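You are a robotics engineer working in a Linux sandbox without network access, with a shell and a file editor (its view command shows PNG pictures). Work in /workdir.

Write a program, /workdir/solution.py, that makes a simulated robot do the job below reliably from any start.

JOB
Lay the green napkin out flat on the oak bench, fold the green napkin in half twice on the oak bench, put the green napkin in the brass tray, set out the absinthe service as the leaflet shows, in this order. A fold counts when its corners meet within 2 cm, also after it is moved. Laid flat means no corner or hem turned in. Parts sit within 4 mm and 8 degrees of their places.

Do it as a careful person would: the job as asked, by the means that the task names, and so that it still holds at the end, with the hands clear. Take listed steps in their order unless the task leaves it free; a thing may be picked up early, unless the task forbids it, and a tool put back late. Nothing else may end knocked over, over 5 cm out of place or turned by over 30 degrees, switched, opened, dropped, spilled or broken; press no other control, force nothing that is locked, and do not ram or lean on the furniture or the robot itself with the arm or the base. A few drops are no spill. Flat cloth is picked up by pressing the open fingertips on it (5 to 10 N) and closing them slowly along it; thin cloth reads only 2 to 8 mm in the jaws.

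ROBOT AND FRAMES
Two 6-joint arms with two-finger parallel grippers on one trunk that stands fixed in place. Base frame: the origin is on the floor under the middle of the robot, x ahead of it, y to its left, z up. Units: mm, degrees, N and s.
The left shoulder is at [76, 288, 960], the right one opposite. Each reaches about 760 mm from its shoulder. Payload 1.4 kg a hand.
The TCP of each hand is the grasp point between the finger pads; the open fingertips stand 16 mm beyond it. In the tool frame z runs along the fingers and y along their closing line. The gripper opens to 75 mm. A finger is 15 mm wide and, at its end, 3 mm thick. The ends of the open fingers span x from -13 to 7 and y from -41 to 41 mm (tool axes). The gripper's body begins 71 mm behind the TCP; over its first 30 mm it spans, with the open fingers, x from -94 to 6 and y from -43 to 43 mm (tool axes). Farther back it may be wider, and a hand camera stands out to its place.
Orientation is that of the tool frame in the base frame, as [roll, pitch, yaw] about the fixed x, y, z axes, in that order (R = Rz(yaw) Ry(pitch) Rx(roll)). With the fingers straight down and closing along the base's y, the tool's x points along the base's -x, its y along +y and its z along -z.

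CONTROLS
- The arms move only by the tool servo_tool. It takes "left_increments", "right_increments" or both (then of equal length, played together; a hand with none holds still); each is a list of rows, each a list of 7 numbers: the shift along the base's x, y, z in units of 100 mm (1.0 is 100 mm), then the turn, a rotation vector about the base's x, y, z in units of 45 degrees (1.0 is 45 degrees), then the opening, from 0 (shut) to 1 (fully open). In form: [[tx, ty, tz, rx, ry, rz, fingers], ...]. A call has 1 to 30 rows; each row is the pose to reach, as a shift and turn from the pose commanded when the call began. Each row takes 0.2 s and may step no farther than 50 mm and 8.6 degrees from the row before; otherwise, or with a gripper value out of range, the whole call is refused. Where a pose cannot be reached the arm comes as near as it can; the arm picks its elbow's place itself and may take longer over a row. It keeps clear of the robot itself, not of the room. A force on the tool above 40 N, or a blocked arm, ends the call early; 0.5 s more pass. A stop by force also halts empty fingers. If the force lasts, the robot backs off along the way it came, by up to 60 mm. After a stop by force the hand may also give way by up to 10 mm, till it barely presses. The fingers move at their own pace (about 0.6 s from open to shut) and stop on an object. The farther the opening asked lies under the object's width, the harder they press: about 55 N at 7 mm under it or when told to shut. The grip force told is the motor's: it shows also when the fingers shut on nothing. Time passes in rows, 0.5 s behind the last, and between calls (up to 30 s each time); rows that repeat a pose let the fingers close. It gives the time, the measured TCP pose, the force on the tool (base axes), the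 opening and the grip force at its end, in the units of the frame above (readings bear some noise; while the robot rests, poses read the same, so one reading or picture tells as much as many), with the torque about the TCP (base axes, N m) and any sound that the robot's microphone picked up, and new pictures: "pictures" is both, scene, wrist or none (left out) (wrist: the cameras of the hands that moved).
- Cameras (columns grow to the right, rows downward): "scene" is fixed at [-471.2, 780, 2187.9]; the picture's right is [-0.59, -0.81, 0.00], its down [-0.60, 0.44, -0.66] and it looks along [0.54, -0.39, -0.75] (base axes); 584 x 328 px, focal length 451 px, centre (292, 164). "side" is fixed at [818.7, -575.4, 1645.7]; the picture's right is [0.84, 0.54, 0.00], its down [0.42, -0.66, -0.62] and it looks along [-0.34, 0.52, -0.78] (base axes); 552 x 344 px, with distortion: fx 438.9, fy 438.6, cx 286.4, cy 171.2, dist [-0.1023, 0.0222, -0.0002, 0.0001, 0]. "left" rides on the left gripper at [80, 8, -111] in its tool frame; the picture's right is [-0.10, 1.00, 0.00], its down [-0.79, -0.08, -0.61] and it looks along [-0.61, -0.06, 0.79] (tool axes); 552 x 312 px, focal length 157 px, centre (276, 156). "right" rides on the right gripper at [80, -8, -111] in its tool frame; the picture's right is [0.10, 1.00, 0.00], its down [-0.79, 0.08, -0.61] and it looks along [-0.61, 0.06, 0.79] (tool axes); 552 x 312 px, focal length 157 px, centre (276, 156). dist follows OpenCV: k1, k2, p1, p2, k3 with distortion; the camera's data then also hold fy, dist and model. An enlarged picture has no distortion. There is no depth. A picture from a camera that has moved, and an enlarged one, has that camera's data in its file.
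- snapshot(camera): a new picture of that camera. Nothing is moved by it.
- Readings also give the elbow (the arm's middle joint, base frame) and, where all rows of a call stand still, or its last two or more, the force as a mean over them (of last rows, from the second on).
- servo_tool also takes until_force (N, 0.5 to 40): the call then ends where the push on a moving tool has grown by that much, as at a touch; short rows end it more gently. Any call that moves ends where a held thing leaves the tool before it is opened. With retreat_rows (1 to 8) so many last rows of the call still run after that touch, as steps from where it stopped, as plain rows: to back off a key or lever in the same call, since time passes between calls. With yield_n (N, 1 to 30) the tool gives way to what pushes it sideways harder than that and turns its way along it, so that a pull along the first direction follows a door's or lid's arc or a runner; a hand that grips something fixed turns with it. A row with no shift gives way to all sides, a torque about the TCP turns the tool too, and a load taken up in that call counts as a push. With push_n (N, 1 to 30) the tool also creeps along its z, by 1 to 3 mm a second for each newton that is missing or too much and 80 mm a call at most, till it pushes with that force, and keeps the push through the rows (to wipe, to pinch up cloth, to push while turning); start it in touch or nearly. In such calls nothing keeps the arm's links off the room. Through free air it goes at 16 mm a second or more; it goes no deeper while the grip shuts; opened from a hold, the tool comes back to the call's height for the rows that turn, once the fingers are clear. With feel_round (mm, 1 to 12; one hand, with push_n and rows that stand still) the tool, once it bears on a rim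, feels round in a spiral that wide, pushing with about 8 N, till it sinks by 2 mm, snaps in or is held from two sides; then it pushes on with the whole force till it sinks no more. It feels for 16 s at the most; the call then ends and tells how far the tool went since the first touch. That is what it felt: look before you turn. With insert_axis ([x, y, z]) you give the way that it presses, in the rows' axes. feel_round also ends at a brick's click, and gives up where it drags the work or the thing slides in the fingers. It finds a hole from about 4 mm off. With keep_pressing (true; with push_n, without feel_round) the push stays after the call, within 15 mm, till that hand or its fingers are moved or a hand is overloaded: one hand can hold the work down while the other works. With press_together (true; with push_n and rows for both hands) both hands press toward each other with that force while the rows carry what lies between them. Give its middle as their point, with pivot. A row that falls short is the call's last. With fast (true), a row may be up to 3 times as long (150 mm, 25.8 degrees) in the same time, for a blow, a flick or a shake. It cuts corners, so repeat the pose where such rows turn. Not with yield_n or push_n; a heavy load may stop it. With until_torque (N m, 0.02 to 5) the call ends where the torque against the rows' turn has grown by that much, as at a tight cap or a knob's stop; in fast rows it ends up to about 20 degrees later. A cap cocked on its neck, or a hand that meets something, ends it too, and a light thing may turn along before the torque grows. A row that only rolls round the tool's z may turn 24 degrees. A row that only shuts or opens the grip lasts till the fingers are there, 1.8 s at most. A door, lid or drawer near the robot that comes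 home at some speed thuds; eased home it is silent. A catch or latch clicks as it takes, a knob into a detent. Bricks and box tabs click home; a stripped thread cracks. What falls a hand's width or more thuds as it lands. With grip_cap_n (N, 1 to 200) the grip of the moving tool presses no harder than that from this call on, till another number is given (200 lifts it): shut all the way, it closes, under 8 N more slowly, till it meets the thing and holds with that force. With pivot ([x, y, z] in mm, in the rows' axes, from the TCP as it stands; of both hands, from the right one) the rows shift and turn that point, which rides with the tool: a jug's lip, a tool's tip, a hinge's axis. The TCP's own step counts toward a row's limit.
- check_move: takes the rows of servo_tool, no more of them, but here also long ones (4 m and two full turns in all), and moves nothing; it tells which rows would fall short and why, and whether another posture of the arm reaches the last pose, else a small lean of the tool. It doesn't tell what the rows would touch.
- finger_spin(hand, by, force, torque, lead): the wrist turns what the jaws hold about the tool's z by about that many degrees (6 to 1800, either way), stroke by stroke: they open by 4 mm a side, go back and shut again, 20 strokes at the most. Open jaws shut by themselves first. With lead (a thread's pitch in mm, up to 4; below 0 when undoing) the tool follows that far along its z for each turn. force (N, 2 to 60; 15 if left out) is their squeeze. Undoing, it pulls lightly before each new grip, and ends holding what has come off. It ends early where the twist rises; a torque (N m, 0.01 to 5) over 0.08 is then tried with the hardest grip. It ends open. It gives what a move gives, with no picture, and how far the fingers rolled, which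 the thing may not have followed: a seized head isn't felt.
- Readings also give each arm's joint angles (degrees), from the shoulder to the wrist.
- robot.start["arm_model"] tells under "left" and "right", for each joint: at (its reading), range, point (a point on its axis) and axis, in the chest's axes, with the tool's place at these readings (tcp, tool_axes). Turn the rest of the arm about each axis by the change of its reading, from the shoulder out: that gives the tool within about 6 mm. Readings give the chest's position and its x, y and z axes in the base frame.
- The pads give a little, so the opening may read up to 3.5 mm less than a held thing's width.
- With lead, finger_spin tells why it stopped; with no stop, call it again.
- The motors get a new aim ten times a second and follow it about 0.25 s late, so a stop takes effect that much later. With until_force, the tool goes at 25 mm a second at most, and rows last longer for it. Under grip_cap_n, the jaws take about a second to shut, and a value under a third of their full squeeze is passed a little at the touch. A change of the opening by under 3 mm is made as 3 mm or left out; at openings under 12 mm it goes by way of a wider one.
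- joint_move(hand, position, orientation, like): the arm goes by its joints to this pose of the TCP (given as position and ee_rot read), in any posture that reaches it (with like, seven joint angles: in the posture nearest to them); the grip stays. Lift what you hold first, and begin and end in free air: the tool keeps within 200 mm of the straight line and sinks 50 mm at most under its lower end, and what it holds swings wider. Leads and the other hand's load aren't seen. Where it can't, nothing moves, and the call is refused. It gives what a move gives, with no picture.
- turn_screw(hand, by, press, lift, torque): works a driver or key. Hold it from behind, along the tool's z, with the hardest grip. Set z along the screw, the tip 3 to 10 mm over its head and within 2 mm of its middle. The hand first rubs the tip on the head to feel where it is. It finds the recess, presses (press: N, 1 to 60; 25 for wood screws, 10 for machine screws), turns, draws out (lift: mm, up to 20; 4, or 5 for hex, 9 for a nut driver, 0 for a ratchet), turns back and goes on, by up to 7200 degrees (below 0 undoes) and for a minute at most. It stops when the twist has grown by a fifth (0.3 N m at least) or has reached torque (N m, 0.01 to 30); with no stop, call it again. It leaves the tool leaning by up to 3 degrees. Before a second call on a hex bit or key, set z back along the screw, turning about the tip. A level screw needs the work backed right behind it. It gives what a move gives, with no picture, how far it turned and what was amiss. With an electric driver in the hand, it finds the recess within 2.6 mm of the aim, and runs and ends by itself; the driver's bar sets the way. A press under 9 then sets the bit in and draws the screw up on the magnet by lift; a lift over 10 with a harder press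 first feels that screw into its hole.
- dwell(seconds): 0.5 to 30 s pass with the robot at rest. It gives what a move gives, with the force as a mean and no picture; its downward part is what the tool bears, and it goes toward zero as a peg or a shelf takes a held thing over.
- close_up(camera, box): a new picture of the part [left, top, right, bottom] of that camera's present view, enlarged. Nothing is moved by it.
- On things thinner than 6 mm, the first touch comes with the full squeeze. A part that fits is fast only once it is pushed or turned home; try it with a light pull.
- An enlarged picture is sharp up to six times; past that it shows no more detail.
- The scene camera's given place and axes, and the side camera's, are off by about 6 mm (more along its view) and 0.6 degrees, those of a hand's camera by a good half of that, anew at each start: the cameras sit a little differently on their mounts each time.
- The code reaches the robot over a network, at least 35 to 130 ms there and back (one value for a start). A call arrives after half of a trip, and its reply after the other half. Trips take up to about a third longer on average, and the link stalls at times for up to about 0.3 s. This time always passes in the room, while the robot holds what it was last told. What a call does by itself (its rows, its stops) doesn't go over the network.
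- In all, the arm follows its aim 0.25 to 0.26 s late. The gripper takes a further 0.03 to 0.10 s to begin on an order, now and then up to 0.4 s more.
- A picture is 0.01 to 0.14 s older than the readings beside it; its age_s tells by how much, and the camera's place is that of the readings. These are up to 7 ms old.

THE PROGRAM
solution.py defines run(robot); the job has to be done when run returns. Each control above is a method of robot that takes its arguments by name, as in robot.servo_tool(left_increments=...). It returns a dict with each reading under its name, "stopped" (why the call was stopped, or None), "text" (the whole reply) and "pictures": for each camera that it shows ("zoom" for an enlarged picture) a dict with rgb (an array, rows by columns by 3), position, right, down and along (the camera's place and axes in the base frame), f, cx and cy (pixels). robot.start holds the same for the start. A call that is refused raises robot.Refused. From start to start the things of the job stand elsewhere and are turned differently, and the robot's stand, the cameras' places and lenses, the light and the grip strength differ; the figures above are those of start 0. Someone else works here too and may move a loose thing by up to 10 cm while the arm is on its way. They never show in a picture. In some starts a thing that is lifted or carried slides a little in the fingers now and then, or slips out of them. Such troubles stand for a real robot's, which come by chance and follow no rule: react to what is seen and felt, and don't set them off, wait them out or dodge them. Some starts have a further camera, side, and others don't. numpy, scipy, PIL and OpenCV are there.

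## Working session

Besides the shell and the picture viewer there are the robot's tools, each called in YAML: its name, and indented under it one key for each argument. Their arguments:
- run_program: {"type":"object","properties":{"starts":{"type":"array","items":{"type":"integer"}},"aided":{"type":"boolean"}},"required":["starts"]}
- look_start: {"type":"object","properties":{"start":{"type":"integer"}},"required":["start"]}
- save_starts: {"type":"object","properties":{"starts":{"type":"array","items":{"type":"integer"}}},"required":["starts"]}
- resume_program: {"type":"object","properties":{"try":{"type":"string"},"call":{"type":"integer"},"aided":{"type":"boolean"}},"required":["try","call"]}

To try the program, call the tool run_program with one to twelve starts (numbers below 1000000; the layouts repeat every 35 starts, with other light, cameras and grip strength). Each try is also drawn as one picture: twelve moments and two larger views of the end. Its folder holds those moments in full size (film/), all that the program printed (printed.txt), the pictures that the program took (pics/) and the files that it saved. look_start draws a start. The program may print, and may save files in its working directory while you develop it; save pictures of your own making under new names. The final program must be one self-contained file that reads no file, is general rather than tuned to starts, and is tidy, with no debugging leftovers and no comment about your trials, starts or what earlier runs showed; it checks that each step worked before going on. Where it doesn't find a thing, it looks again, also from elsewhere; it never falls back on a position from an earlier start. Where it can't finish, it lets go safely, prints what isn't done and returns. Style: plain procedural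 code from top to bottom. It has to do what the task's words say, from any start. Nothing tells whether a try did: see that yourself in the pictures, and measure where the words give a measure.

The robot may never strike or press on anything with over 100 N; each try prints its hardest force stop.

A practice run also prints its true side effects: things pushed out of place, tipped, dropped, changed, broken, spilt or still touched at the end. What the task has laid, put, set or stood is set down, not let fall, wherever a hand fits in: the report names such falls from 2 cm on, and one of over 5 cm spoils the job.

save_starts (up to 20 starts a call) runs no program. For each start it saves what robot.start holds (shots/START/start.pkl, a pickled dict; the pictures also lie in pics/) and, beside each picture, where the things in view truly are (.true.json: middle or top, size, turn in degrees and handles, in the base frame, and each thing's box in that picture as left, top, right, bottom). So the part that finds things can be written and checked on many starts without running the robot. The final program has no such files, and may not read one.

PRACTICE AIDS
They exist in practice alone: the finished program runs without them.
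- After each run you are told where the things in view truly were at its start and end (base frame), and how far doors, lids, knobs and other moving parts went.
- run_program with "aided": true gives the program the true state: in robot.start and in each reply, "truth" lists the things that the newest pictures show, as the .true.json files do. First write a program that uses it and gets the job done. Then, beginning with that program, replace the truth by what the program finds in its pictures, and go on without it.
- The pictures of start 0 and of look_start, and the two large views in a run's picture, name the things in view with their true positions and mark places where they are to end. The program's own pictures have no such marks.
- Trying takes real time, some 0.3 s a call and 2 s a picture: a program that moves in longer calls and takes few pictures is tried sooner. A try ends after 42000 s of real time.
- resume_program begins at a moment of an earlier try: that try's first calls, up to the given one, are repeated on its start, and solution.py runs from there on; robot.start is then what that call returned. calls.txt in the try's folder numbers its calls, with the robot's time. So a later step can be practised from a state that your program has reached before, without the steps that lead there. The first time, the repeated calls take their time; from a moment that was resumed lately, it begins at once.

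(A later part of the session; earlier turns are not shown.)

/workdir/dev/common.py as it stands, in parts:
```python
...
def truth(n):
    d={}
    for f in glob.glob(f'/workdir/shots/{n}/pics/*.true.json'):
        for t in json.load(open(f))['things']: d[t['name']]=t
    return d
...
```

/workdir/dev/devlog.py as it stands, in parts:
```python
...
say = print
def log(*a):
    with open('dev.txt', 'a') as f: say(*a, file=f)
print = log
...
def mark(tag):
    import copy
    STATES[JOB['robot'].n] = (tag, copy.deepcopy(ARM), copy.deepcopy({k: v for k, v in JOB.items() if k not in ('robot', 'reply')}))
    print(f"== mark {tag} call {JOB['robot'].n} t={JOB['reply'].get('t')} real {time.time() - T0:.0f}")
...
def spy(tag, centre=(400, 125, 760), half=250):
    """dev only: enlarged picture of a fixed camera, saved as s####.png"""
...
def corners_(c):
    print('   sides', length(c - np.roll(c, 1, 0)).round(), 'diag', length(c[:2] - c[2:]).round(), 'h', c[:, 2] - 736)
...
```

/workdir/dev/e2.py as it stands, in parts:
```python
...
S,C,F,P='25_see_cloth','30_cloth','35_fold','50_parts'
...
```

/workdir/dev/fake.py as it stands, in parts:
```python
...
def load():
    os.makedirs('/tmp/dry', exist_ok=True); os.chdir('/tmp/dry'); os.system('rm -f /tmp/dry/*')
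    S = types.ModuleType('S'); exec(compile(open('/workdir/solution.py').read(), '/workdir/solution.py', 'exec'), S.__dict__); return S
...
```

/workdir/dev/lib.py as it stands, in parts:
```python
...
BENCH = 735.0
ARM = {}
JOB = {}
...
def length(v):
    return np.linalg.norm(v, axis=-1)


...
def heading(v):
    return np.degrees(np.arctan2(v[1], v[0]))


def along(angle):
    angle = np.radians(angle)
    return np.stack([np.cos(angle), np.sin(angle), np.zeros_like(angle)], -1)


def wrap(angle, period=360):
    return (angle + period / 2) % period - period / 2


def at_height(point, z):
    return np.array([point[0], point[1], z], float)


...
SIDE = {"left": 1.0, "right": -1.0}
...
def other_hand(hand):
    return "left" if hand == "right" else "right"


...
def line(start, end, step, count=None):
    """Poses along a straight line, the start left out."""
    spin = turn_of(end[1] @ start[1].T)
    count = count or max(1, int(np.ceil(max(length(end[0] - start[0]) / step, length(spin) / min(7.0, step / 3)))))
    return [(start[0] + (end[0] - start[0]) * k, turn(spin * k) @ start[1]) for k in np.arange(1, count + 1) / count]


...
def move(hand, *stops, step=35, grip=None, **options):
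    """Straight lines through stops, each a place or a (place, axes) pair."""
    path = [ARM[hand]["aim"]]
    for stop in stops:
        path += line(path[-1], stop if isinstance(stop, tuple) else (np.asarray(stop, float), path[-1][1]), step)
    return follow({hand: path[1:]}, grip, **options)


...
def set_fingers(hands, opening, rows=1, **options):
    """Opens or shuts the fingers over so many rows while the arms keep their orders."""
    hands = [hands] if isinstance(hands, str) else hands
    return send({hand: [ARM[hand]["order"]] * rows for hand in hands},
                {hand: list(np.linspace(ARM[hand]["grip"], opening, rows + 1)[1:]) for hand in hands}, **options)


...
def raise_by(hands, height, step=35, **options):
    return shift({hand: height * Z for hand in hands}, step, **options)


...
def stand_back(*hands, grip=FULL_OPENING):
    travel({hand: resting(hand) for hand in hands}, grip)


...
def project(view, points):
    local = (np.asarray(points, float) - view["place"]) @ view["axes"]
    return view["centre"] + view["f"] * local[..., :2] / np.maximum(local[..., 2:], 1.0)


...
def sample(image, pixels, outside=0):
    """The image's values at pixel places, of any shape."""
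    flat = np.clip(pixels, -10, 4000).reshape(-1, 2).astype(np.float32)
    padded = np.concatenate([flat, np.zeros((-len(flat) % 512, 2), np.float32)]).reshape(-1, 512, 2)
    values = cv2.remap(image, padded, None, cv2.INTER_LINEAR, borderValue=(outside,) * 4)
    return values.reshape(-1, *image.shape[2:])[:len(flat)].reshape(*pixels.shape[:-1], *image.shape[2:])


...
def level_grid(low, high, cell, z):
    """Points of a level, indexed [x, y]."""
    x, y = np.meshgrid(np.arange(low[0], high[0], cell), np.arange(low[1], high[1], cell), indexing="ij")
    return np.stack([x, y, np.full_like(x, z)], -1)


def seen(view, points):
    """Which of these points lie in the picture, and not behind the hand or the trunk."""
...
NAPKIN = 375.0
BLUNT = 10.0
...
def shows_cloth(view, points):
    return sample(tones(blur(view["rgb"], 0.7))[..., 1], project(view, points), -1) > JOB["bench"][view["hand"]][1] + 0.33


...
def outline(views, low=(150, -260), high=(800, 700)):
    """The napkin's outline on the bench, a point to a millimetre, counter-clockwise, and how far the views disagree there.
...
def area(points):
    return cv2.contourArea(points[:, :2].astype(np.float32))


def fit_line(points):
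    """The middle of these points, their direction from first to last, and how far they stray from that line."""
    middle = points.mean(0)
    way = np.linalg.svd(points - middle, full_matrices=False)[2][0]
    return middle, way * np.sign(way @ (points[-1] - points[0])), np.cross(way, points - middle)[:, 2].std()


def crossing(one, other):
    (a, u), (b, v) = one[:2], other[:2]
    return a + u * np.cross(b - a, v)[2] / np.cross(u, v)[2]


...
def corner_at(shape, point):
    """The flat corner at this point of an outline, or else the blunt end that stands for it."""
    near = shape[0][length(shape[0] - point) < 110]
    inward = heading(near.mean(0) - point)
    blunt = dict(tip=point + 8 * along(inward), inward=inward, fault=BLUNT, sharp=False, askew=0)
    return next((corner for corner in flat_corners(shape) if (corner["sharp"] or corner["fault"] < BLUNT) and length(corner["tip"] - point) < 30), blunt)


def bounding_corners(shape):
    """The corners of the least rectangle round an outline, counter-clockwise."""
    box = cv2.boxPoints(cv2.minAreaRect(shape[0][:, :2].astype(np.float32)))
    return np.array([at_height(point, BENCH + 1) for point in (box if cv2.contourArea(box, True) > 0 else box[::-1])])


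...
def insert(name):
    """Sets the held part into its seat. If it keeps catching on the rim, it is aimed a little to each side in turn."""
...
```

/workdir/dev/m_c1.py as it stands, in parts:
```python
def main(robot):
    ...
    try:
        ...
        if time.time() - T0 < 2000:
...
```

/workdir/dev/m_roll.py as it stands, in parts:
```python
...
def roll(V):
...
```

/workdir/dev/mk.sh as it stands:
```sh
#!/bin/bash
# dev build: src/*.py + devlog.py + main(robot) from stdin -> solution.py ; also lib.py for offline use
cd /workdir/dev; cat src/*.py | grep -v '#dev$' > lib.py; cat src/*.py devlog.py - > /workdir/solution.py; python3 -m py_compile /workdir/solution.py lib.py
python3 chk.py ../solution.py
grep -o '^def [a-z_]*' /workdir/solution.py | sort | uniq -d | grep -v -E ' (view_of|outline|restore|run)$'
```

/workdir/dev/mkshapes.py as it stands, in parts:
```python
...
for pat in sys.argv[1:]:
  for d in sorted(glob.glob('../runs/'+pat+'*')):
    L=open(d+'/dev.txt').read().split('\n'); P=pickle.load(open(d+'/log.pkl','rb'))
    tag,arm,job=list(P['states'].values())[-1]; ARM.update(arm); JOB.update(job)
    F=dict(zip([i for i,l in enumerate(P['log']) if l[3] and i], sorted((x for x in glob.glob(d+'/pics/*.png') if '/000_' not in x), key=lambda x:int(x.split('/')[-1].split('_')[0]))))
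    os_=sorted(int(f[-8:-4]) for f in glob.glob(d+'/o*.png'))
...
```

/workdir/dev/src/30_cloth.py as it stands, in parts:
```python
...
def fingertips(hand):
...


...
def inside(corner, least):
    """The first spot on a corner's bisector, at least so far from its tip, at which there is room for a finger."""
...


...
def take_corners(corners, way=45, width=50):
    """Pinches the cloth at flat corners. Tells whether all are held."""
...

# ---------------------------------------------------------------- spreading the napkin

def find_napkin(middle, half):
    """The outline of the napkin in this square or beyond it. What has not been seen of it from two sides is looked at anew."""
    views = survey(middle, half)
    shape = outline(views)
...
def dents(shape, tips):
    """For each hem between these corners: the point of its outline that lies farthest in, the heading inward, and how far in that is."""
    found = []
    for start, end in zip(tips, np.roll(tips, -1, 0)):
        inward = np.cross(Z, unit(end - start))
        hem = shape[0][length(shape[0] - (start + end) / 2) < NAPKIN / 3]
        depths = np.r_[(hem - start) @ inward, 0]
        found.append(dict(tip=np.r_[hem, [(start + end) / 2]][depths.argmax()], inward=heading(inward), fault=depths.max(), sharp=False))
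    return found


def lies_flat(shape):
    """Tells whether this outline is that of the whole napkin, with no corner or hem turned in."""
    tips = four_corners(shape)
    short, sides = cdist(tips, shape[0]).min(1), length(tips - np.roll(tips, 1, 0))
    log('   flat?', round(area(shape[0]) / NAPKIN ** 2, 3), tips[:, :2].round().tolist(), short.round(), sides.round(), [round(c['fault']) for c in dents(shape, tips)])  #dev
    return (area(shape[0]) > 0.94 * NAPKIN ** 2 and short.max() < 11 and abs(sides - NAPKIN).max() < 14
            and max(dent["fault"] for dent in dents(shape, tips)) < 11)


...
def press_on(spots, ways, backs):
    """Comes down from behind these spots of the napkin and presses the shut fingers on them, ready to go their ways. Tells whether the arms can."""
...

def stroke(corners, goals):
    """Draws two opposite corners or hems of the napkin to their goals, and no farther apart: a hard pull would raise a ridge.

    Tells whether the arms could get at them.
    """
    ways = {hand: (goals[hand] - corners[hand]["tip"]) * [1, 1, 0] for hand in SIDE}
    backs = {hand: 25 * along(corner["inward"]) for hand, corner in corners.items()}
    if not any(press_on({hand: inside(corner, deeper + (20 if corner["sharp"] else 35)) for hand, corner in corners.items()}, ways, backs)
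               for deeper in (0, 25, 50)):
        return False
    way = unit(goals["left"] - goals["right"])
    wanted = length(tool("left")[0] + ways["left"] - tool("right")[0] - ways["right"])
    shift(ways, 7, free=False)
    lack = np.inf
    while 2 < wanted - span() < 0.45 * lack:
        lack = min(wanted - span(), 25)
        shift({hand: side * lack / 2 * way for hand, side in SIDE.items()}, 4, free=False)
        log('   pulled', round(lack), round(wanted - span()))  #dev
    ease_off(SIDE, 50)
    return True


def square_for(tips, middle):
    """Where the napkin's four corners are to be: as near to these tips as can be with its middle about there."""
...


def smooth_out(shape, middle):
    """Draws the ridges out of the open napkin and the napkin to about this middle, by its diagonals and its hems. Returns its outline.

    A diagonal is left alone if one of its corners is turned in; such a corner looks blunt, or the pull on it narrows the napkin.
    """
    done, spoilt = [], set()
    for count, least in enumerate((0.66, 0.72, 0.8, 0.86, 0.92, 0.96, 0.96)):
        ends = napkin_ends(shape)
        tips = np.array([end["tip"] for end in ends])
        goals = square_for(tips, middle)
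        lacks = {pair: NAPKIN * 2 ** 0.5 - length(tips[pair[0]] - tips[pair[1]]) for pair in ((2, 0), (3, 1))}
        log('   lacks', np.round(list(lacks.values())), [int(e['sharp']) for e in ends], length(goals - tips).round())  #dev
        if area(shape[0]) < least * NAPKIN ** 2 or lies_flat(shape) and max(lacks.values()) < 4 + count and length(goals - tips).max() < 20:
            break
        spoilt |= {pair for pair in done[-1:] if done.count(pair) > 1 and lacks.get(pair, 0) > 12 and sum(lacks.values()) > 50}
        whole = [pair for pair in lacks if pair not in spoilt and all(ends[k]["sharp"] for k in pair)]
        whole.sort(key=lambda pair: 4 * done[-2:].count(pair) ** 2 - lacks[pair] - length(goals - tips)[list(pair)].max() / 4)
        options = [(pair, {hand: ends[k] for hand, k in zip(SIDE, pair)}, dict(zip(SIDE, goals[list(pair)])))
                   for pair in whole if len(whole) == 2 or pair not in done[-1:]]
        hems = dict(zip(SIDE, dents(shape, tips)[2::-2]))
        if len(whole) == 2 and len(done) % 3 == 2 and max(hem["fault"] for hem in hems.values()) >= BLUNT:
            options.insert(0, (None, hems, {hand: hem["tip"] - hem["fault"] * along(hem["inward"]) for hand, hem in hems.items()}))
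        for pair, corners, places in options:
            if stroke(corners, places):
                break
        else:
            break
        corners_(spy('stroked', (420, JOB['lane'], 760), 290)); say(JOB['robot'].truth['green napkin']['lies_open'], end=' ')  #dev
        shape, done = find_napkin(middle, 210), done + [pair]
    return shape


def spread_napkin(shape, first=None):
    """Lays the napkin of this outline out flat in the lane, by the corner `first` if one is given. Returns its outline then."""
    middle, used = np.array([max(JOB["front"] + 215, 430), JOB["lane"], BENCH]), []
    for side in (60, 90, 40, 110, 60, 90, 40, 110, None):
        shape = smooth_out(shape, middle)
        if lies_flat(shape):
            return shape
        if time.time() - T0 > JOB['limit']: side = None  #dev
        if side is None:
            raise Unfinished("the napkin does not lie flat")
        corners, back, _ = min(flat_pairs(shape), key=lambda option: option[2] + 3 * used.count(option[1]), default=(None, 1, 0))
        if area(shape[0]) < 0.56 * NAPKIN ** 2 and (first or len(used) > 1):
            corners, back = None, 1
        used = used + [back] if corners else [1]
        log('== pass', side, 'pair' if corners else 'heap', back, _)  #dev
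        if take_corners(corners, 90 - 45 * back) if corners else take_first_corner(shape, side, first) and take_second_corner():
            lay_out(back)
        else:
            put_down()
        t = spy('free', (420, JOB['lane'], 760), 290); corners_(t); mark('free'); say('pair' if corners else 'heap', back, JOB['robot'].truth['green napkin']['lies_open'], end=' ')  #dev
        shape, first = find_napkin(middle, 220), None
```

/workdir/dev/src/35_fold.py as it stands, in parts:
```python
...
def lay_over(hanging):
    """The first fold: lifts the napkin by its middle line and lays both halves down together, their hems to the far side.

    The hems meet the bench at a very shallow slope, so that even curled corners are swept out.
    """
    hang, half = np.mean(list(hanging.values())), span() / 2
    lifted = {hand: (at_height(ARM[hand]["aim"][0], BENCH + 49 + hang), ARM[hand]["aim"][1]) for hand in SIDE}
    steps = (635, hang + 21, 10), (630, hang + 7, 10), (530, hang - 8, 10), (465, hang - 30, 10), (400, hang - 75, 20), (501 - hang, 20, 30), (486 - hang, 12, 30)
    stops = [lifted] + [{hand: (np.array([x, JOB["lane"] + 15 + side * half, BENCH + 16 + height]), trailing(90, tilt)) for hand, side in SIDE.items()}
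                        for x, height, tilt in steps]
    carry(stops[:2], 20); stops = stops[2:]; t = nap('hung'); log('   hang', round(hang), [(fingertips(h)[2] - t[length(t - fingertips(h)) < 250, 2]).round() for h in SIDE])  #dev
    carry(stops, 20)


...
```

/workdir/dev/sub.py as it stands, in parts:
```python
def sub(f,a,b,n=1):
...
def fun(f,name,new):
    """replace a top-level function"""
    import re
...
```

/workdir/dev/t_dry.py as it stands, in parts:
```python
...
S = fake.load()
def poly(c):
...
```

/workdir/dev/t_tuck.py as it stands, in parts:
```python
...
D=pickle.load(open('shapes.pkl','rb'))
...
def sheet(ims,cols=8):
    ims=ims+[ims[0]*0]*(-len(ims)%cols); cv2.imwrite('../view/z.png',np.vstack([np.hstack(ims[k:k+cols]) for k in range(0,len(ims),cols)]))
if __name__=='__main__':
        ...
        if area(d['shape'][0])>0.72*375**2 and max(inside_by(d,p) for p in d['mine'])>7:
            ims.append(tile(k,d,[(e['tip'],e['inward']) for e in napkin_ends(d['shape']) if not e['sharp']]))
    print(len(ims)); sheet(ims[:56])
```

View /workdir/view/z.png

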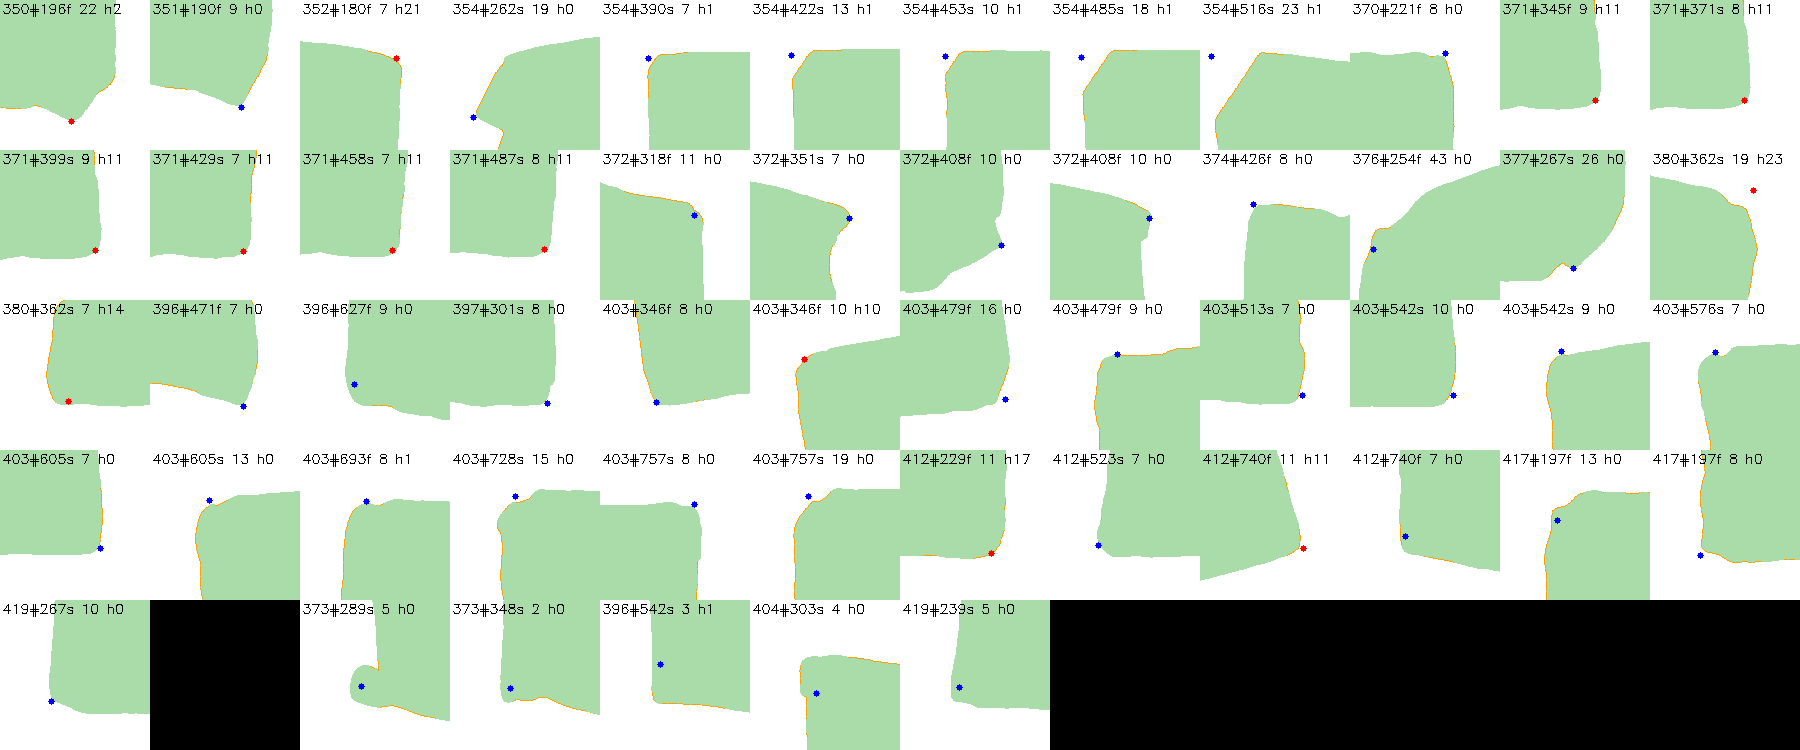

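```bash
cd /workdir/dev; cat > t_views.py <<'E'
import glob,re,sys,pickle,os
from lib import *
rows=[]
for a in sys.argv[1:]:
    r,n,x,y=a.split(','); n=int(n); c=np.array([float(x),float(y)]); d=glob.glob('../runs/'+r)[0]; P=pickle.load(open(d+'/log.pkl','rb'))
    tag,arm,job=list(P['states'].values())[-1]; ARM.update(arm); JOB.update(job); print(JOB['bench'])
    F=dict(zip([i for i,l in enumerate(P['log']) if l[3] and i], sorted((x for x in glob.glob(d+'/pics/*.png') if '/000_' not in x), key=lambda x:int(x.split('/')[-1].split('_')[0]))))
    V=[dict(v,rgb=cv2.imread(F[v['n']])[...,::-1]) for v in P['views'] if v['n']<=n][-8:]
    g=level_grid(c-80,c+80,0.7,BENCH+1); ims=[]
    for v in V:
        s=seen(v,g)
        if s.mean()<0.1: continue
        im=np.ascontiguousarray((255*(np.clip(sample(v['rgb'],project(v,g)),0,255)/255)**.7*(0.4+0.6*s[...,None])).astype(np.uint8))
        cv2.drawContours(im,cv2.findContours(shows_cloth(v,g).astype(np.uint8),cv2.RETR_LIST,cv2.CHAIN_APPROX_NONE)[0],-1,(255,0,0),1)
        im=im[::-1,::-1].copy(); cv2.putText(im,f"{v['hand'][0]} {v['n']}",(2,13),0,.5,(255,255,0),1); ims.append(im[...,::-1])
    rows.append(ims)
m=max(map(len,rows)); cv2.imwrite('../view/z.png',np.vstack([np.hstack(r+[r[0]*0]*(m-len(r))) for r in rows]))
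E
rm -f ../view/z.png; grep -A3 "stroked #49" ../runs/100_start354/dev.txt | cut -c1-150; python3 t_views.py '100*354,516,590,330' '102*403,757,590,300'
```

```text
stroked #494 [[294, 245, 736], [268, -118, 736], [632, -93, 736], [644, 262, 737]] 0.87 749.0
   sides [350. 364. 365. 355.] diag [478. 535.] h [0. 0. 0. 1.]
   lacks [41. 58.] [1, 1, 0, 1] [14. 34. 30. 38.]
   flat? 0.857 [[272.0, -117.0], [632.0, -134.0], [649.0, 254.0], [297.0, 240.0]] [ 2. 42. 33.  2.] [359. 360. 388. 352.] [37, 9, 9, 4]
{'left': array([ 4.77912349, -0.31481074, -0.36179004]), 'right': array([ 4.72738782, -0.26774786, -0.34484049])}
{'left': array([ 4.79579055, -0.25035611, -0.33293866]), 'right': array([ 5.03043792, -0.225672  , -0.31531401])}
```

View /workdir/view/z.png

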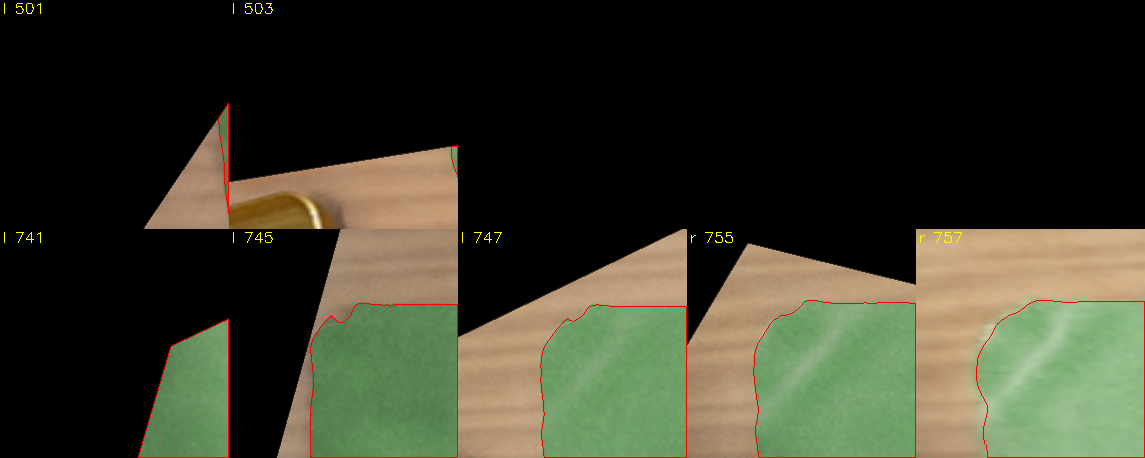

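```bash
cd /workdir/dev; rm -rf src_old14; cp -r src src_old14; cat > e1.py <<'E'
from sub import *
f='src/30_cloth.py'
fun(f,'napkin_ends','''def napkin_end(shape, corner):
    """The end of the nearly open napkin at a corner of its bounds. An end too blunt for a tip is a crease, with so much cloth missing beyond it."""
    points = shape[0]
    nearest, inward = length(points - corner).argmin(), heading(points.mean(0) - corner)
    deep, aside = along(np.array([inward, inward + 90])) @ points[length(points - points[nearest]) < 110].T
    if np.ptp(aside[deep < deep.min() + 12]) < 43:
        return dict(corner_at(shape, points[nearest]), missing=0)
    hems = [fit_line(points[(nearest + way * np.arange(70, 170)) % len(points)]) for way in (1, -1)]
    tip = min(crossing(*hems), corner, key=lambda tip: length(points - tip).min())
    missing = max(length(points - tip).min(), 10)
    crease = points[length(points - tip) < missing + 3].mean(0)
    inward += np.clip(wrap(heading(crease - tip) - inward), -25, 25) * (missing > 25)
    return dict(tip=crease - 5 * along(inward), inward=inward, fault=BLUNT, sharp=False, askew=0, missing=missing)


def napkin_ends(shape):
    """The four corners of the nearly open napkin: near right, far right, far left, near left."""
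    corners = bounding_corners(shape)
    return [napkin_end(shape, corner) for corner in np.roll(corners, -np.argmin(corners @ [1, 1, 0]), 0)]
''')
sub(f,'''found.append(dict(tip=np.r_[hem, [(start + end) / 2]][depths.argmax()], inward=heading(inward), fault=depths.max(), sharp=False))''',
'''found.append(dict(tip=np.r_[hem, [(start + end) / 2]][depths.argmax()] + 15 * inward, inward=heading(inward), fault=depths.max(), missing=0))''')
sub(f,'''the point of its outline that lies farthest in, the heading inward, and how far in that is."""''','''a spot just inside the deepest dent of its outline, the heading inward, and the dent's depth."""''')
sub(f,'''            and max(dent["fault"] for dent in dents(shape, tips)) < 11)''','''            and max(dent["fault"] for dent in dents(shape, tips)) < 11 and not any(end["missing"] for end in napkin_ends(shape)))''')
sub(f,'''def stroke(corners, goals):''','''def likely_tip(corner):
    """Where a corner's tip would lie if the cloth were flat, as a guess between its being turned under and its being pleated."""
    return corner["tip"] - corner["missing"] / 2 * along(corner["inward"])


def stroke(corners, goals):''')
sub(f,'''(goals[hand] - corners[hand]["tip"]) * [1, 1, 0]''','''(goals[hand] - likely_tip(corners[hand])) * [1, 1, 0]''')
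sub(f,'''    if not any(press_on({hand: inside(corner, deeper + (20 if corner["sharp"] else 35)) for hand, corner in corners.items()}, ways, backs)
               for deeper in (0, 25, 50)):''','''    if not any(press_on({hand: inside(corner, depth) for hand, corner in corners.items()}, ways, backs) for depth in (20, 45, 70)):''')
fun(f,'smooth_out','''def smooth_out(shape, middle):
    """Draws the ridges out of the open napkin and the napkin to about this middle, by its diagonals and its hems. Returns its outline.

    A diagonal is drawn only once if one of its corners is turned in; such a corner looks blunt, or the pull on it narrows the napkin.
    """
    done, spoilt = [], set()
    for count, least in enumerate((0.66, 0.72, 0.76, 0.84, 0.92, 0.96, 0.96)):
        ends = napkin_ends(shape)
        tips = np.array([likely_tip(end) for end in ends])
        goals = square_for(tips, middle)
        lacks = {pair: NAPKIN * 2 ** 0.5 - length(tips[pair[0]] - tips[pair[1]]) for pair in DIAGONALS}
        log('   lacks', np.round(list(lacks.values())), [int(e['sharp']) for e in ends], [int(e['missing']) for e in ends], length(goals - tips).round())  #dev
        if area(shape[0]) < least * NAPKIN ** 2 or lies_flat(shape) and max(lacks.values()) < 4 + count and length(goals - tips).max() < 20:
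            break
        spoilt |= {pair for pair in done[-1:] if done.count(pair) > 1 and lacks.get(pair, 0) > 12 and sum(lacks.values()) > 50}
        whole = [pair for pair in DIAGONALS if pair not in spoilt and all(ends[k]["sharp"] for k in pair)]
        wanting = [pair for pair in DIAGONALS if len(whole) == 2 or lacks[pair] > 12 and pair not in (done[-1:] if pair in whole else done)]
        wanting.sort(key=lambda pair: (pair not in whole, 4 * done[-2:].count(pair) ** 2 - lacks[pair] - length(goals - tips)[list(pair)].max() / 4))
        options = [(pair, {hand: ends[k] for hand, k in zip(SIDE, pair)}, dict(zip(SIDE, goals[list(pair)]))) for pair in wanting]
        hems = dict(zip(SIDE, dents(shape, tips)[2::-2]))
        if len(whole) == 2 and len(done) % 3 == 2 and max(hem["fault"] for hem in hems.values()) >= BLUNT:
            options.insert(0, (None, hems, {hand: hem["tip"] - hem["fault"] * along(hem["inward"]) for hand, hem in hems.items()}))
        for pair, corners, places in options:
            if stroke(corners, places):
                break
        else:
            break
        corners_(spy('stroked', (420, JOB['lane'], 760), 290)); say(JOB['robot'].truth['green napkin']['lies_open'], end=' ')  #dev
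        shape, done = find_napkin(middle, 210), done + [pair]
    return shape


def untuck(hand, corner):
    """Pinches the top layer inside the crease of a corner that is turned under and carries it inward, till the fold behind it pushes the corner open.

    Returns the corner as it is then to be stroked, with the fingers on its crease, and how much farther its tip lies.
    """
    inward, tail = along(corner["inward"]), corner["missing"] + 21
    stand_back(other_hand(hand))
    if not take_corners({hand: dict(corner, tip=corner["tip"] - 5 * inward)}, -SIDE[hand] * corner["inward"]):
        return corner, 0
    low = ARM[hand]["aim"][0] - 32 * Z
    path = (0, max(0.85 * tail, 32)), (0.4 * tail, 0.55 * tail), (tail, 0.4 * tail), (2 * tail + 10, 8), (1.8 * tail, 6)
    move(hand, *(low + way * inward + height * Z for way, height in path), step=10, free=False)
    set_fingers(hand, 20)
    raise_by([hand], 50, free=False)
    spy('opened', at_height(fingertips(hand), 740), 120); say('untuck', hand[0], int(corner['missing']), end=' ')  #dev
    return dict(corner, tip=at_height(fingertips(hand), BENCH) - 39 * inward, missing=0), tail - 39


def open_corners(shape, middle):
    """Smooths the nearly open napkin out and opens those of its corners that are turned under. Returns its outline."""
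    opened = []
    while True:
        shape = smooth_out(shape, middle)
        ends = napkin_ends(shape)
        tucked = [k for k, end in enumerate(ends) if 0 < end["missing"] < 90 and opened.count(k) < 2]
        if not tucked or len(opened) > 3 or area(shape[0]) < 0.8 * NAPKIN ** 2:
            return shape
        k = min(tucked, key=opened.count)
        pair, goals = DIAGONALS[k % 2], square_for(np.array([likely_tip(end) for end in ends]), middle)
        JOB['shape'] = shape; mark('tucked')  #dev
        ends[k], beyond = untuck("left" if k > 1 else "right", ends[k])
        goals[k] += beyond * along(ends[k]["inward"])
        stroke({hand: ends[j] for hand, j in zip(SIDE, pair)}, dict(zip(SIDE, goals[list(pair)])))
        corners_(spy('untucked', (420, JOB['lane'], 760), 290))  #dev
        shape, opened = find_napkin(middle, 210), opened + [k]
''')
sub(f,'''        shape = smooth_out(shape, middle)
        if lies_flat(shape):''','''        shape = open_corners(shape, middle)
        if lies_flat(shape):''')
sub(f,'''# ---------------------------------------------------------------- spreading the napkin
''','''# ---------------------------------------------------------------- spreading the napkin

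DIAGONALS = (2, 0), (3, 1)

''')
sub('src/35_fold.py','''(635, hang + 21, 10), (630, hang + 7, 10), (530, hang - 8, 10), (465, hang - 30, 10)''','''(635, hang + 25, 10), (630, hang + 11, 10), (530, hang - 5, 10), (465, hang - 28, 10)''')
E
python3 e1.py; ./mk.sh < m_c1.py; cat > t_tuck3.py <<'E'
from t_tuck import *
def zoom(k,e):
    d=D[k]; im=np.full((130,130,3),255,np.uint8); c=e['tip']+15*along(e['inward']); px=lambda p:(int(65-(p[1]-c[1])*.9),int(70-(p[0]-c[0])*.9))
    cv2.fillPoly(im,[np.array([px(p) for p in d['shape'][0]])],(170,220,170))
    cv2.line(im,px(e['tip']+20*along(e['inward'])),px(e['tip']+(5-e['missing'])*along(e['inward'])),(0,0,0),1)
    for p in d['mine']: cv2.circle(im,px(p),3,(255,0,0) if p[2]<738 else (0,0,255),-1)
    cv2.putText(im,f"{k[0][4:]}#{k[1]}{d['kind'][0]} {e['missing']:.0f}",(2,13),0,.45,(0,0,0),1); return im
ims=[zoom(k,e) for k,d in D.items() if area(d['shape'][0])>0.8*375**2 and d['kind']!='free' for e in napkin_ends(d['shape']) if e['missing']]
print(len(ims)); sheet(ims,14)
E
rm -f ../view/z.png; python3 t_tuck3.py
```

```text
49
```

View /workdir/view/z.png

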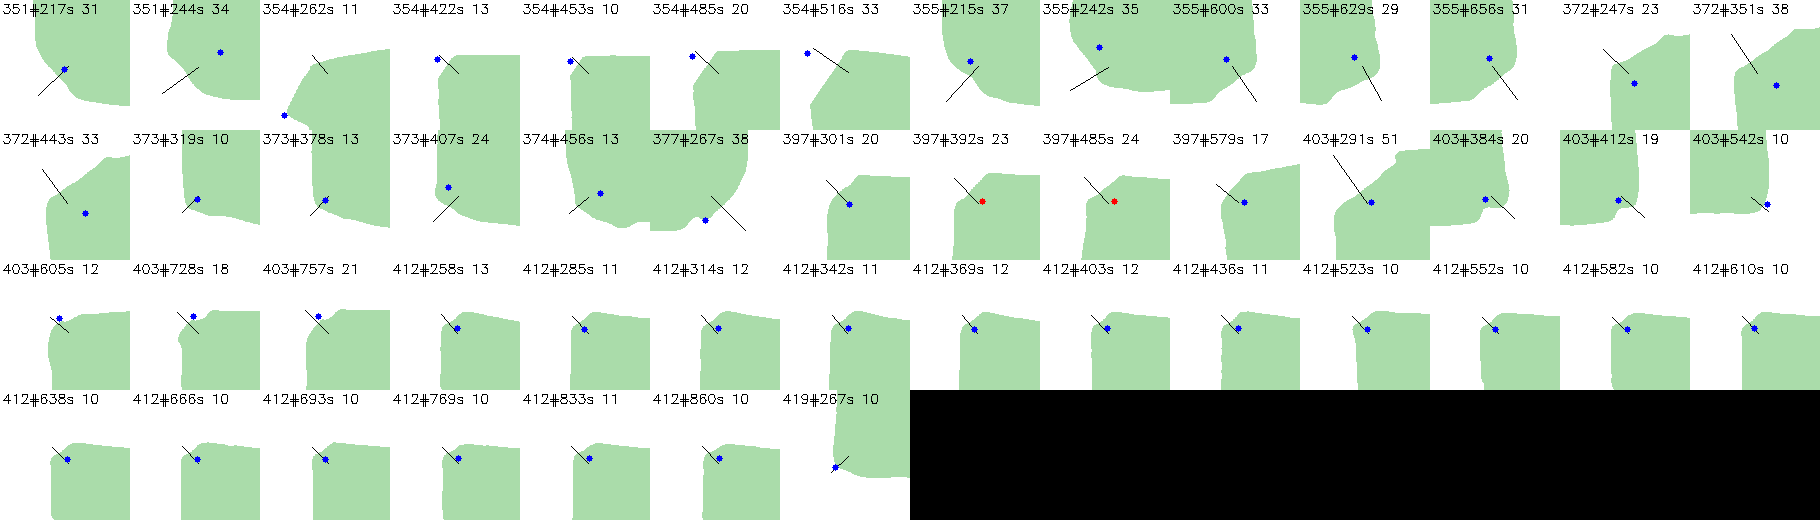

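```bash
cd /workdir/dev; cat > e1.py <<'E'
from sub import *
f='src/30_cloth.py'
sub(f,'''    if np.ptp(aside[deep < deep.min() + 12]) < 43:
        return dict(corner_at(shape, points[nearest]), missing=0)
''','')
sub(f,'''    missing = max(length(points - tip).min(), 10)
''','''    missing = length(points - tip).min()
    if np.ptp(aside[deep < deep.min() + 12]) < 43 or missing < 7:
        return dict(corner_at(shape, points[nearest]), missing=0)
''')
E
python3 e1.py; ./mk.sh < m_c1.py; python3 -c "
from t_tuck import *
print([(k[0][4:],k[1],int(e['missing'])) for k,d in D.items() if area(d['shape'][0])>0.8*375**2 and d['kind']!='free' for e in napkin_ends(d['shape']) if 0<e['missing']<12])"; cat t_dry.py | head -50
```

```text
[('354', 262, 10), ('354', 453, 9), ('373', 319, 8), ('403', 605, 11), ('412', 285, 10), ('412', 342, 11), ('412', 369, 11), ('412', 436, 11), ('412', 552, 9), ('412', 582, 8), ('412', 610, 10), ('412', 638, 9), ('412', 666, 10), ('412', 693, 9), ('412', 769, 8), ('412', 833, 11), ('412', 860, 10), ('419', 267, 8)]
import sys, fake, numpy as np
S = fake.load()
def poly(c):
    c = np.array([[*p, 736.] for p in c]); P = np.concatenate([np.linspace(a, b, int(np.linalg.norm(b - a)), endpoint=False) for a, b in zip(c, np.roll(c, -1, 0))]); return P, np.zeros(len(P))
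for n in map(int, sys.argv[1:]):
    print('=== layout', n); r = S.Logged(fake.Robot(S, n)); S.wake(r); J = S.JOB; T = r.truth; J['limit'] = 1e9
    J['front'] = T['oak bench']['top'][0] - 400 if 'top' in T['oak bench'] else T['oak bench']['centre'][0] - 400
    J['posts'] = [(x, y, a + 8, z) for x, y, a, z in S.truth_posts()]; J['lane'] = lane = max(T['absinthe board']['centre'][1] + 373, T['walnut serving plank']['centre'][1] + 355)
    c1 = np.array(T['green napkin']['own_corners'][1]); heap = poly(c1[:2] + np.array([[60 * np.sin(a), 115 - 115 * np.cos(a)] for a in np.arange(0, 6.2, .5)]))
    sq = lambda x0, x1, dy: poly([(x0, lane - 187 + dy), (x1, lane - 187 + dy), (x1, lane + 187 + dy), (x0, lane + 187 + dy)])
    shapes = [heap, heap, poly([(310,lane-170),(497,lane-170),(497,lane+17),(310,lane+17)]), sq(235, 570, -25), sq(240, 590, -10), poly([(245,lane-185),(615,lane-185),(615,lane+185),(400,lane+160),(245,lane+185)]), poly([(245,lane-185),(615,lane-185),(595,lane+20),(615,lane+185),(245,lane+185)]), poly([(245,lane-185),(615,lane-185),(615,lane+140),(570,lane+185),(245,lane+185)]), poly([(290,lane-185),(615,lane-185),(615,lane+185),(245,lane+185),(245,lane-140)]), sq(280, 620, 10), sq(260, 620, 0), sq(245, 619, 0), sq(245, 619, 0), sq(245, 619, 0)]; r._r.limit = -12
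    S.find_napkin = lambda m, h: (S.survey(m, h), shapes.pop(0) if len(shapes) > 1 else shapes[0])[1]; S.outline = lambda *a, **k: None
    cs = [(c1, 90, 10), ((390, 60, 736), 90, 3), ((300, lane - 60, 736), 10, 3), (c1 + (0, 20, 0), 117, 3), ((315, lane - 100, 736), 19, 3)] + [((390, 60, 736), 90, 3), ((300, lane - 60, 736), 10, 3)] * 5
    def tc(h, m, half, way, fits):
        S.inspect(h, S.square_round(m, half)); p, i, f = cs.pop(0); p = np.array(p, float); assert fits(p), p; return dict(tip=p, inward=i, fault=f, sharp=f<9, askew=-36*(h=='right'))
    S.stretch = lambda x, z, a, most=0: (S.carry([S.pair(x, z, a + 105 * (z > 1100) + 10, 70)]), a + 105 * (z > 1100))[1]
    S.trailing_corner = tc; S.stand_back('left', 'right')
    S.spread_napkin(S.find_napkin(heap[0].mean(0), 160)); print()
    S.tuck_in(np.array([[330,540,736],[505,470,736],[430,305,736],[260,370,736.]]), np.array([413,453,757.]), 0.5)
    S.hem_distances = lambda h, s, a: (171, 163, 16); S.outline = lambda *a, **k: sq(330, 505, 0); S.find_napkin = lambda *a: None; S.fold_twice(sq(245, 619, 0))
```

```bash
cd /workdir/dev; sed -i 's/< 43 or missing < 7:/< 43 or missing < 8.5:/' src/30_cloth.py; ./mk.sh < m_c1.py; python3 - <<'E'
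t=open('t_dry.py').read()
a=t.index("    shapes = ["); b=t.index("; r._r.limit")
t=t[:a]+"""    C=np.array([(245,lane-185),(615,lane-185),(615,lane+185),(245,lane+185)],float)
    def tk(k,f): return poly([p for j in range(4) for p in ([C[j]] if j!=k else [C[j]+(C[j-1]-C[j])*f*1.41/370,C[j]+(C[(j+1)%4]-C[j])*f*1.41/370])])
    shapes = [tk(0,22)]*2+[tk(1,12),tk(2,45),tk(2,45),tk(3,22),tk(3,22),sq(245,619,0)]"""+t[b:]
t=t[:t.index("    S.tuck_in")]
open('t_dry2.py','w').write(t)
E
time python3 t_dry2.py 0 25 2>&1 | grep -v -E "leeway 1 |travel|sides|flat\?|^opened|^untucked|^stroked" | cut -c1-210 | head -50; python3 -c "print('x=0\n'*12)" > queue.txt
```

```text
=== layout 0
untuck r 21 untuck r 21 untuck r 11    ! room -12 leeway 8 ['left', 'right'] glide:496<shift:500<stroke:1489<open_corners:1570 {'left': array([256., 291., 750.]), 'right': array([596., -73., 731.])}
0.18 untuck l 44 pair -1.0 0.18 untuck l 21 
=== layout 25
   ! room -15 leeway 26 ['right'] glide:496<set_down:1042<pinch:1095<take_corners:1191 {'right': array([579., -91., 766.])}
   ! room -21 leeway 27 ['right'] glide:496<shift:500<raise_by:504<set_down:1043 {'right': array([576., -88., 750.])}
   ! room -20 leeway 28 ['right'] glide:496<shift:500<raise_by:504<set_down:1050 {'right': array([574., -94., 749.])}
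   ! room -30 leeway 30 ['right'] take_corners:1191<untuck:1545<open_corners:1568<spread_napkin:1579 {'right': array([555., -82., 745.])}
   ! room -30 leeway 34 ['right'] glide:496<shift:500<raise_by:504<ease_off:1069 {'right': array([573., -78., 769.])}
   ! room -30 leeway 34 ['right'] glide:496<shift:500<raise_by:504<ease_off:1070 {'right': array([559., -79., 750.])}
   ! room -30 leeway 35 ['right'] pinch:1098<take_corners:1191<untuck:1545<open_corners:1568 {'right': array([559., -79., 750.])}
   ! room -30 leeway 35 ['right'] pinch:1098<take_corners:1191<untuck:1545<open_corners:1568 {'right': array([559., -79., 750.])}
   ! room -30 leeway 35 ['right'] pinch:1098<take_corners:1191<untuck:1545<open_corners:1568 {'right': array([559., -79., 750.])}
   ! room -23 leeway 33 ['right'] glide:496<shift:500<raise_by:504<grip_ruck:1084 {'right': array([570., -79., 778.])}
   ! room -29 leeway 33 ['right'] move:316<untuck:1549<open_corners:1568<spread_napkin:1579 {'right': array([523., -39., 757.])}
   ! room -29 leeway 45 ['right'] open_corners:1568<spread_napkin:1579<<module>:20 {'right': array([523., -39., 757.])}
untuck r 11    ! room -12 leeway 7 ['left', 'right'] glide:496<shift:500<stroke:1489<open_corners:1570 {'left': array([278., 236., 749.]), 'right': array([ 617., -127.,  730.])}
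   ! room -18 leeway 29 ['left', 'right'] glide:496<set_down:1042<pinch:1095<take_corners:1191 {'left': array([581., 215., 762.]), 'right': array([579., -96., 762.])}
   ! room -19 leeway 32 ['left', 'right'] glide:496<shift:500<raise_by:504<set_down:1043 {'left': array([580., 207., 750.]), 'right': array([578., -92., 750.])}
   ! room -21 leeway 33 ['left', 'right'] glide:496<shift:500<raise_by:504<set_down:1050 {'left': array([579., 216., 750.]), 'right': array([574., -99., 748.])}
   ! room -30 leeway 35 ['left', 'right'] take_corners:1191<spread_napkin:1590<<module>:20 {'left': array([562., 198., 747.]), 'right': array([555., -87., 743.])}
   ! room -30 leeway 39 ['left', 'right'] glide:496<shift:500<raise_by:504<ease_off:1069 {'left': array([576., 199., 767.]), 'right': array([575., -82., 769.])}
   ! room -30 leeway 39 ['left', 'right'] glide:496<shift:500<raise_by:504<ease_off:1070 {'left': array([566., 197., 751.]), 'right': array([560., -83., 750.])}
   ! room -30 leeway 39 ['left', 'right'] pinch:1098<take_corners:1191<spread_napkin:1590<<module>:20 {'left': array([566., 197., 751.]), 'right': array([560., -83., 750.])}
   ! room -30 leeway 39 ['left', 'right'] pinch:1098<take_corners:1191<spread_napkin:1590<<module>:20 {'left': array([566., 197., 751.]), 'right': array([560., -83., 750.])}
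   ! room -30 leeway 39 ['left', 'right'] pinch:1098<take_corners:1191<spread_napkin:1590<<module>:20 {'left': array([566., 197., 751.]), 'right': array([560., -83., 750.])}
   ! room -30 leeway 38 ['left', 'right'] glide:496<shift:500<raise_by:504<grip_ruck:1084 {'left': array([576., 199., 777.]), 'right': array([572., -84., 778.])}
   ! room -15 leeway 37 ['left', 'right'] glide:496<shift:500<raise_by:504<pinch:1103 {'left': array([574., 195., 797.]), 'right': array([570., -80., 798.])}
   ! room -24 leeway 37 ['left', 'right'] glide:496<let_go:1203<lay_out:1315<spread_napkin:1591 {'left': array([581., 227., 783.]), 'right': array([ 580., -109.,  784.])}
   ! room -30 leeway 47 ['left', 'right'] glide:496<set_down:1042<let_go:1204<lay_out:1315 {'left': array([580., 223., 766.]), 'right': array([ 577., -102.,  767.])}
   ! room -30 leeway 48 ['left', 'right'] glide:496<shift:500<raise_by:504<set_down:1043 {'left': array([575., 228., 750.]), 'right': array([ 575., -111.,  750.])}
   ! room -30 leeway 48 ['left', 'right'] glide:496<shift:500<raise_by:504<set_down:1050 {'left': array([574., 224., 754.]), 'right': array([ 571., -105.,  753.])}
   ! room -30 leeway 35 ['left', 'right'] lay_out:1315<spread_napkin:1591<<module>:20 {'left': array([592., 254., 739.]), 'right': array([ 589., -138.,  737.])}
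   ! room -14 leeway 35 ['left', 'right'] glide:496<shift:500<raise_by:504<ease_off:1069 {'left': array([610., 248., 768.]), 'right': array([ 607., -128.,  769.])}
untuck l 21    ! room -14 leeway 16 ['left', 'right'] glide:496<shift:500<stroke:1489<open_corners:1570 {'left': array([282., 231., 750.]), 'right': array([ 608., -124.,  730.])}
   ! room -14 leeway 16 ['left', 'right'] glide:496<shift:500<stroke:1489<smooth_out:1529 {'left': array([278., 236., 749.]), 'right': array([ 608., -122.,  730.])}
   ! room -14 leeway 16 ['left', 'right'] glide:496<shift:500<stroke:1489<smooth_out:1529 {'left': array([278., 236., 749.]), 'right': array([ 608., -122.,  730.])}

real	0m33.731s
user	0m33.688s
sys	0m0.220s
```

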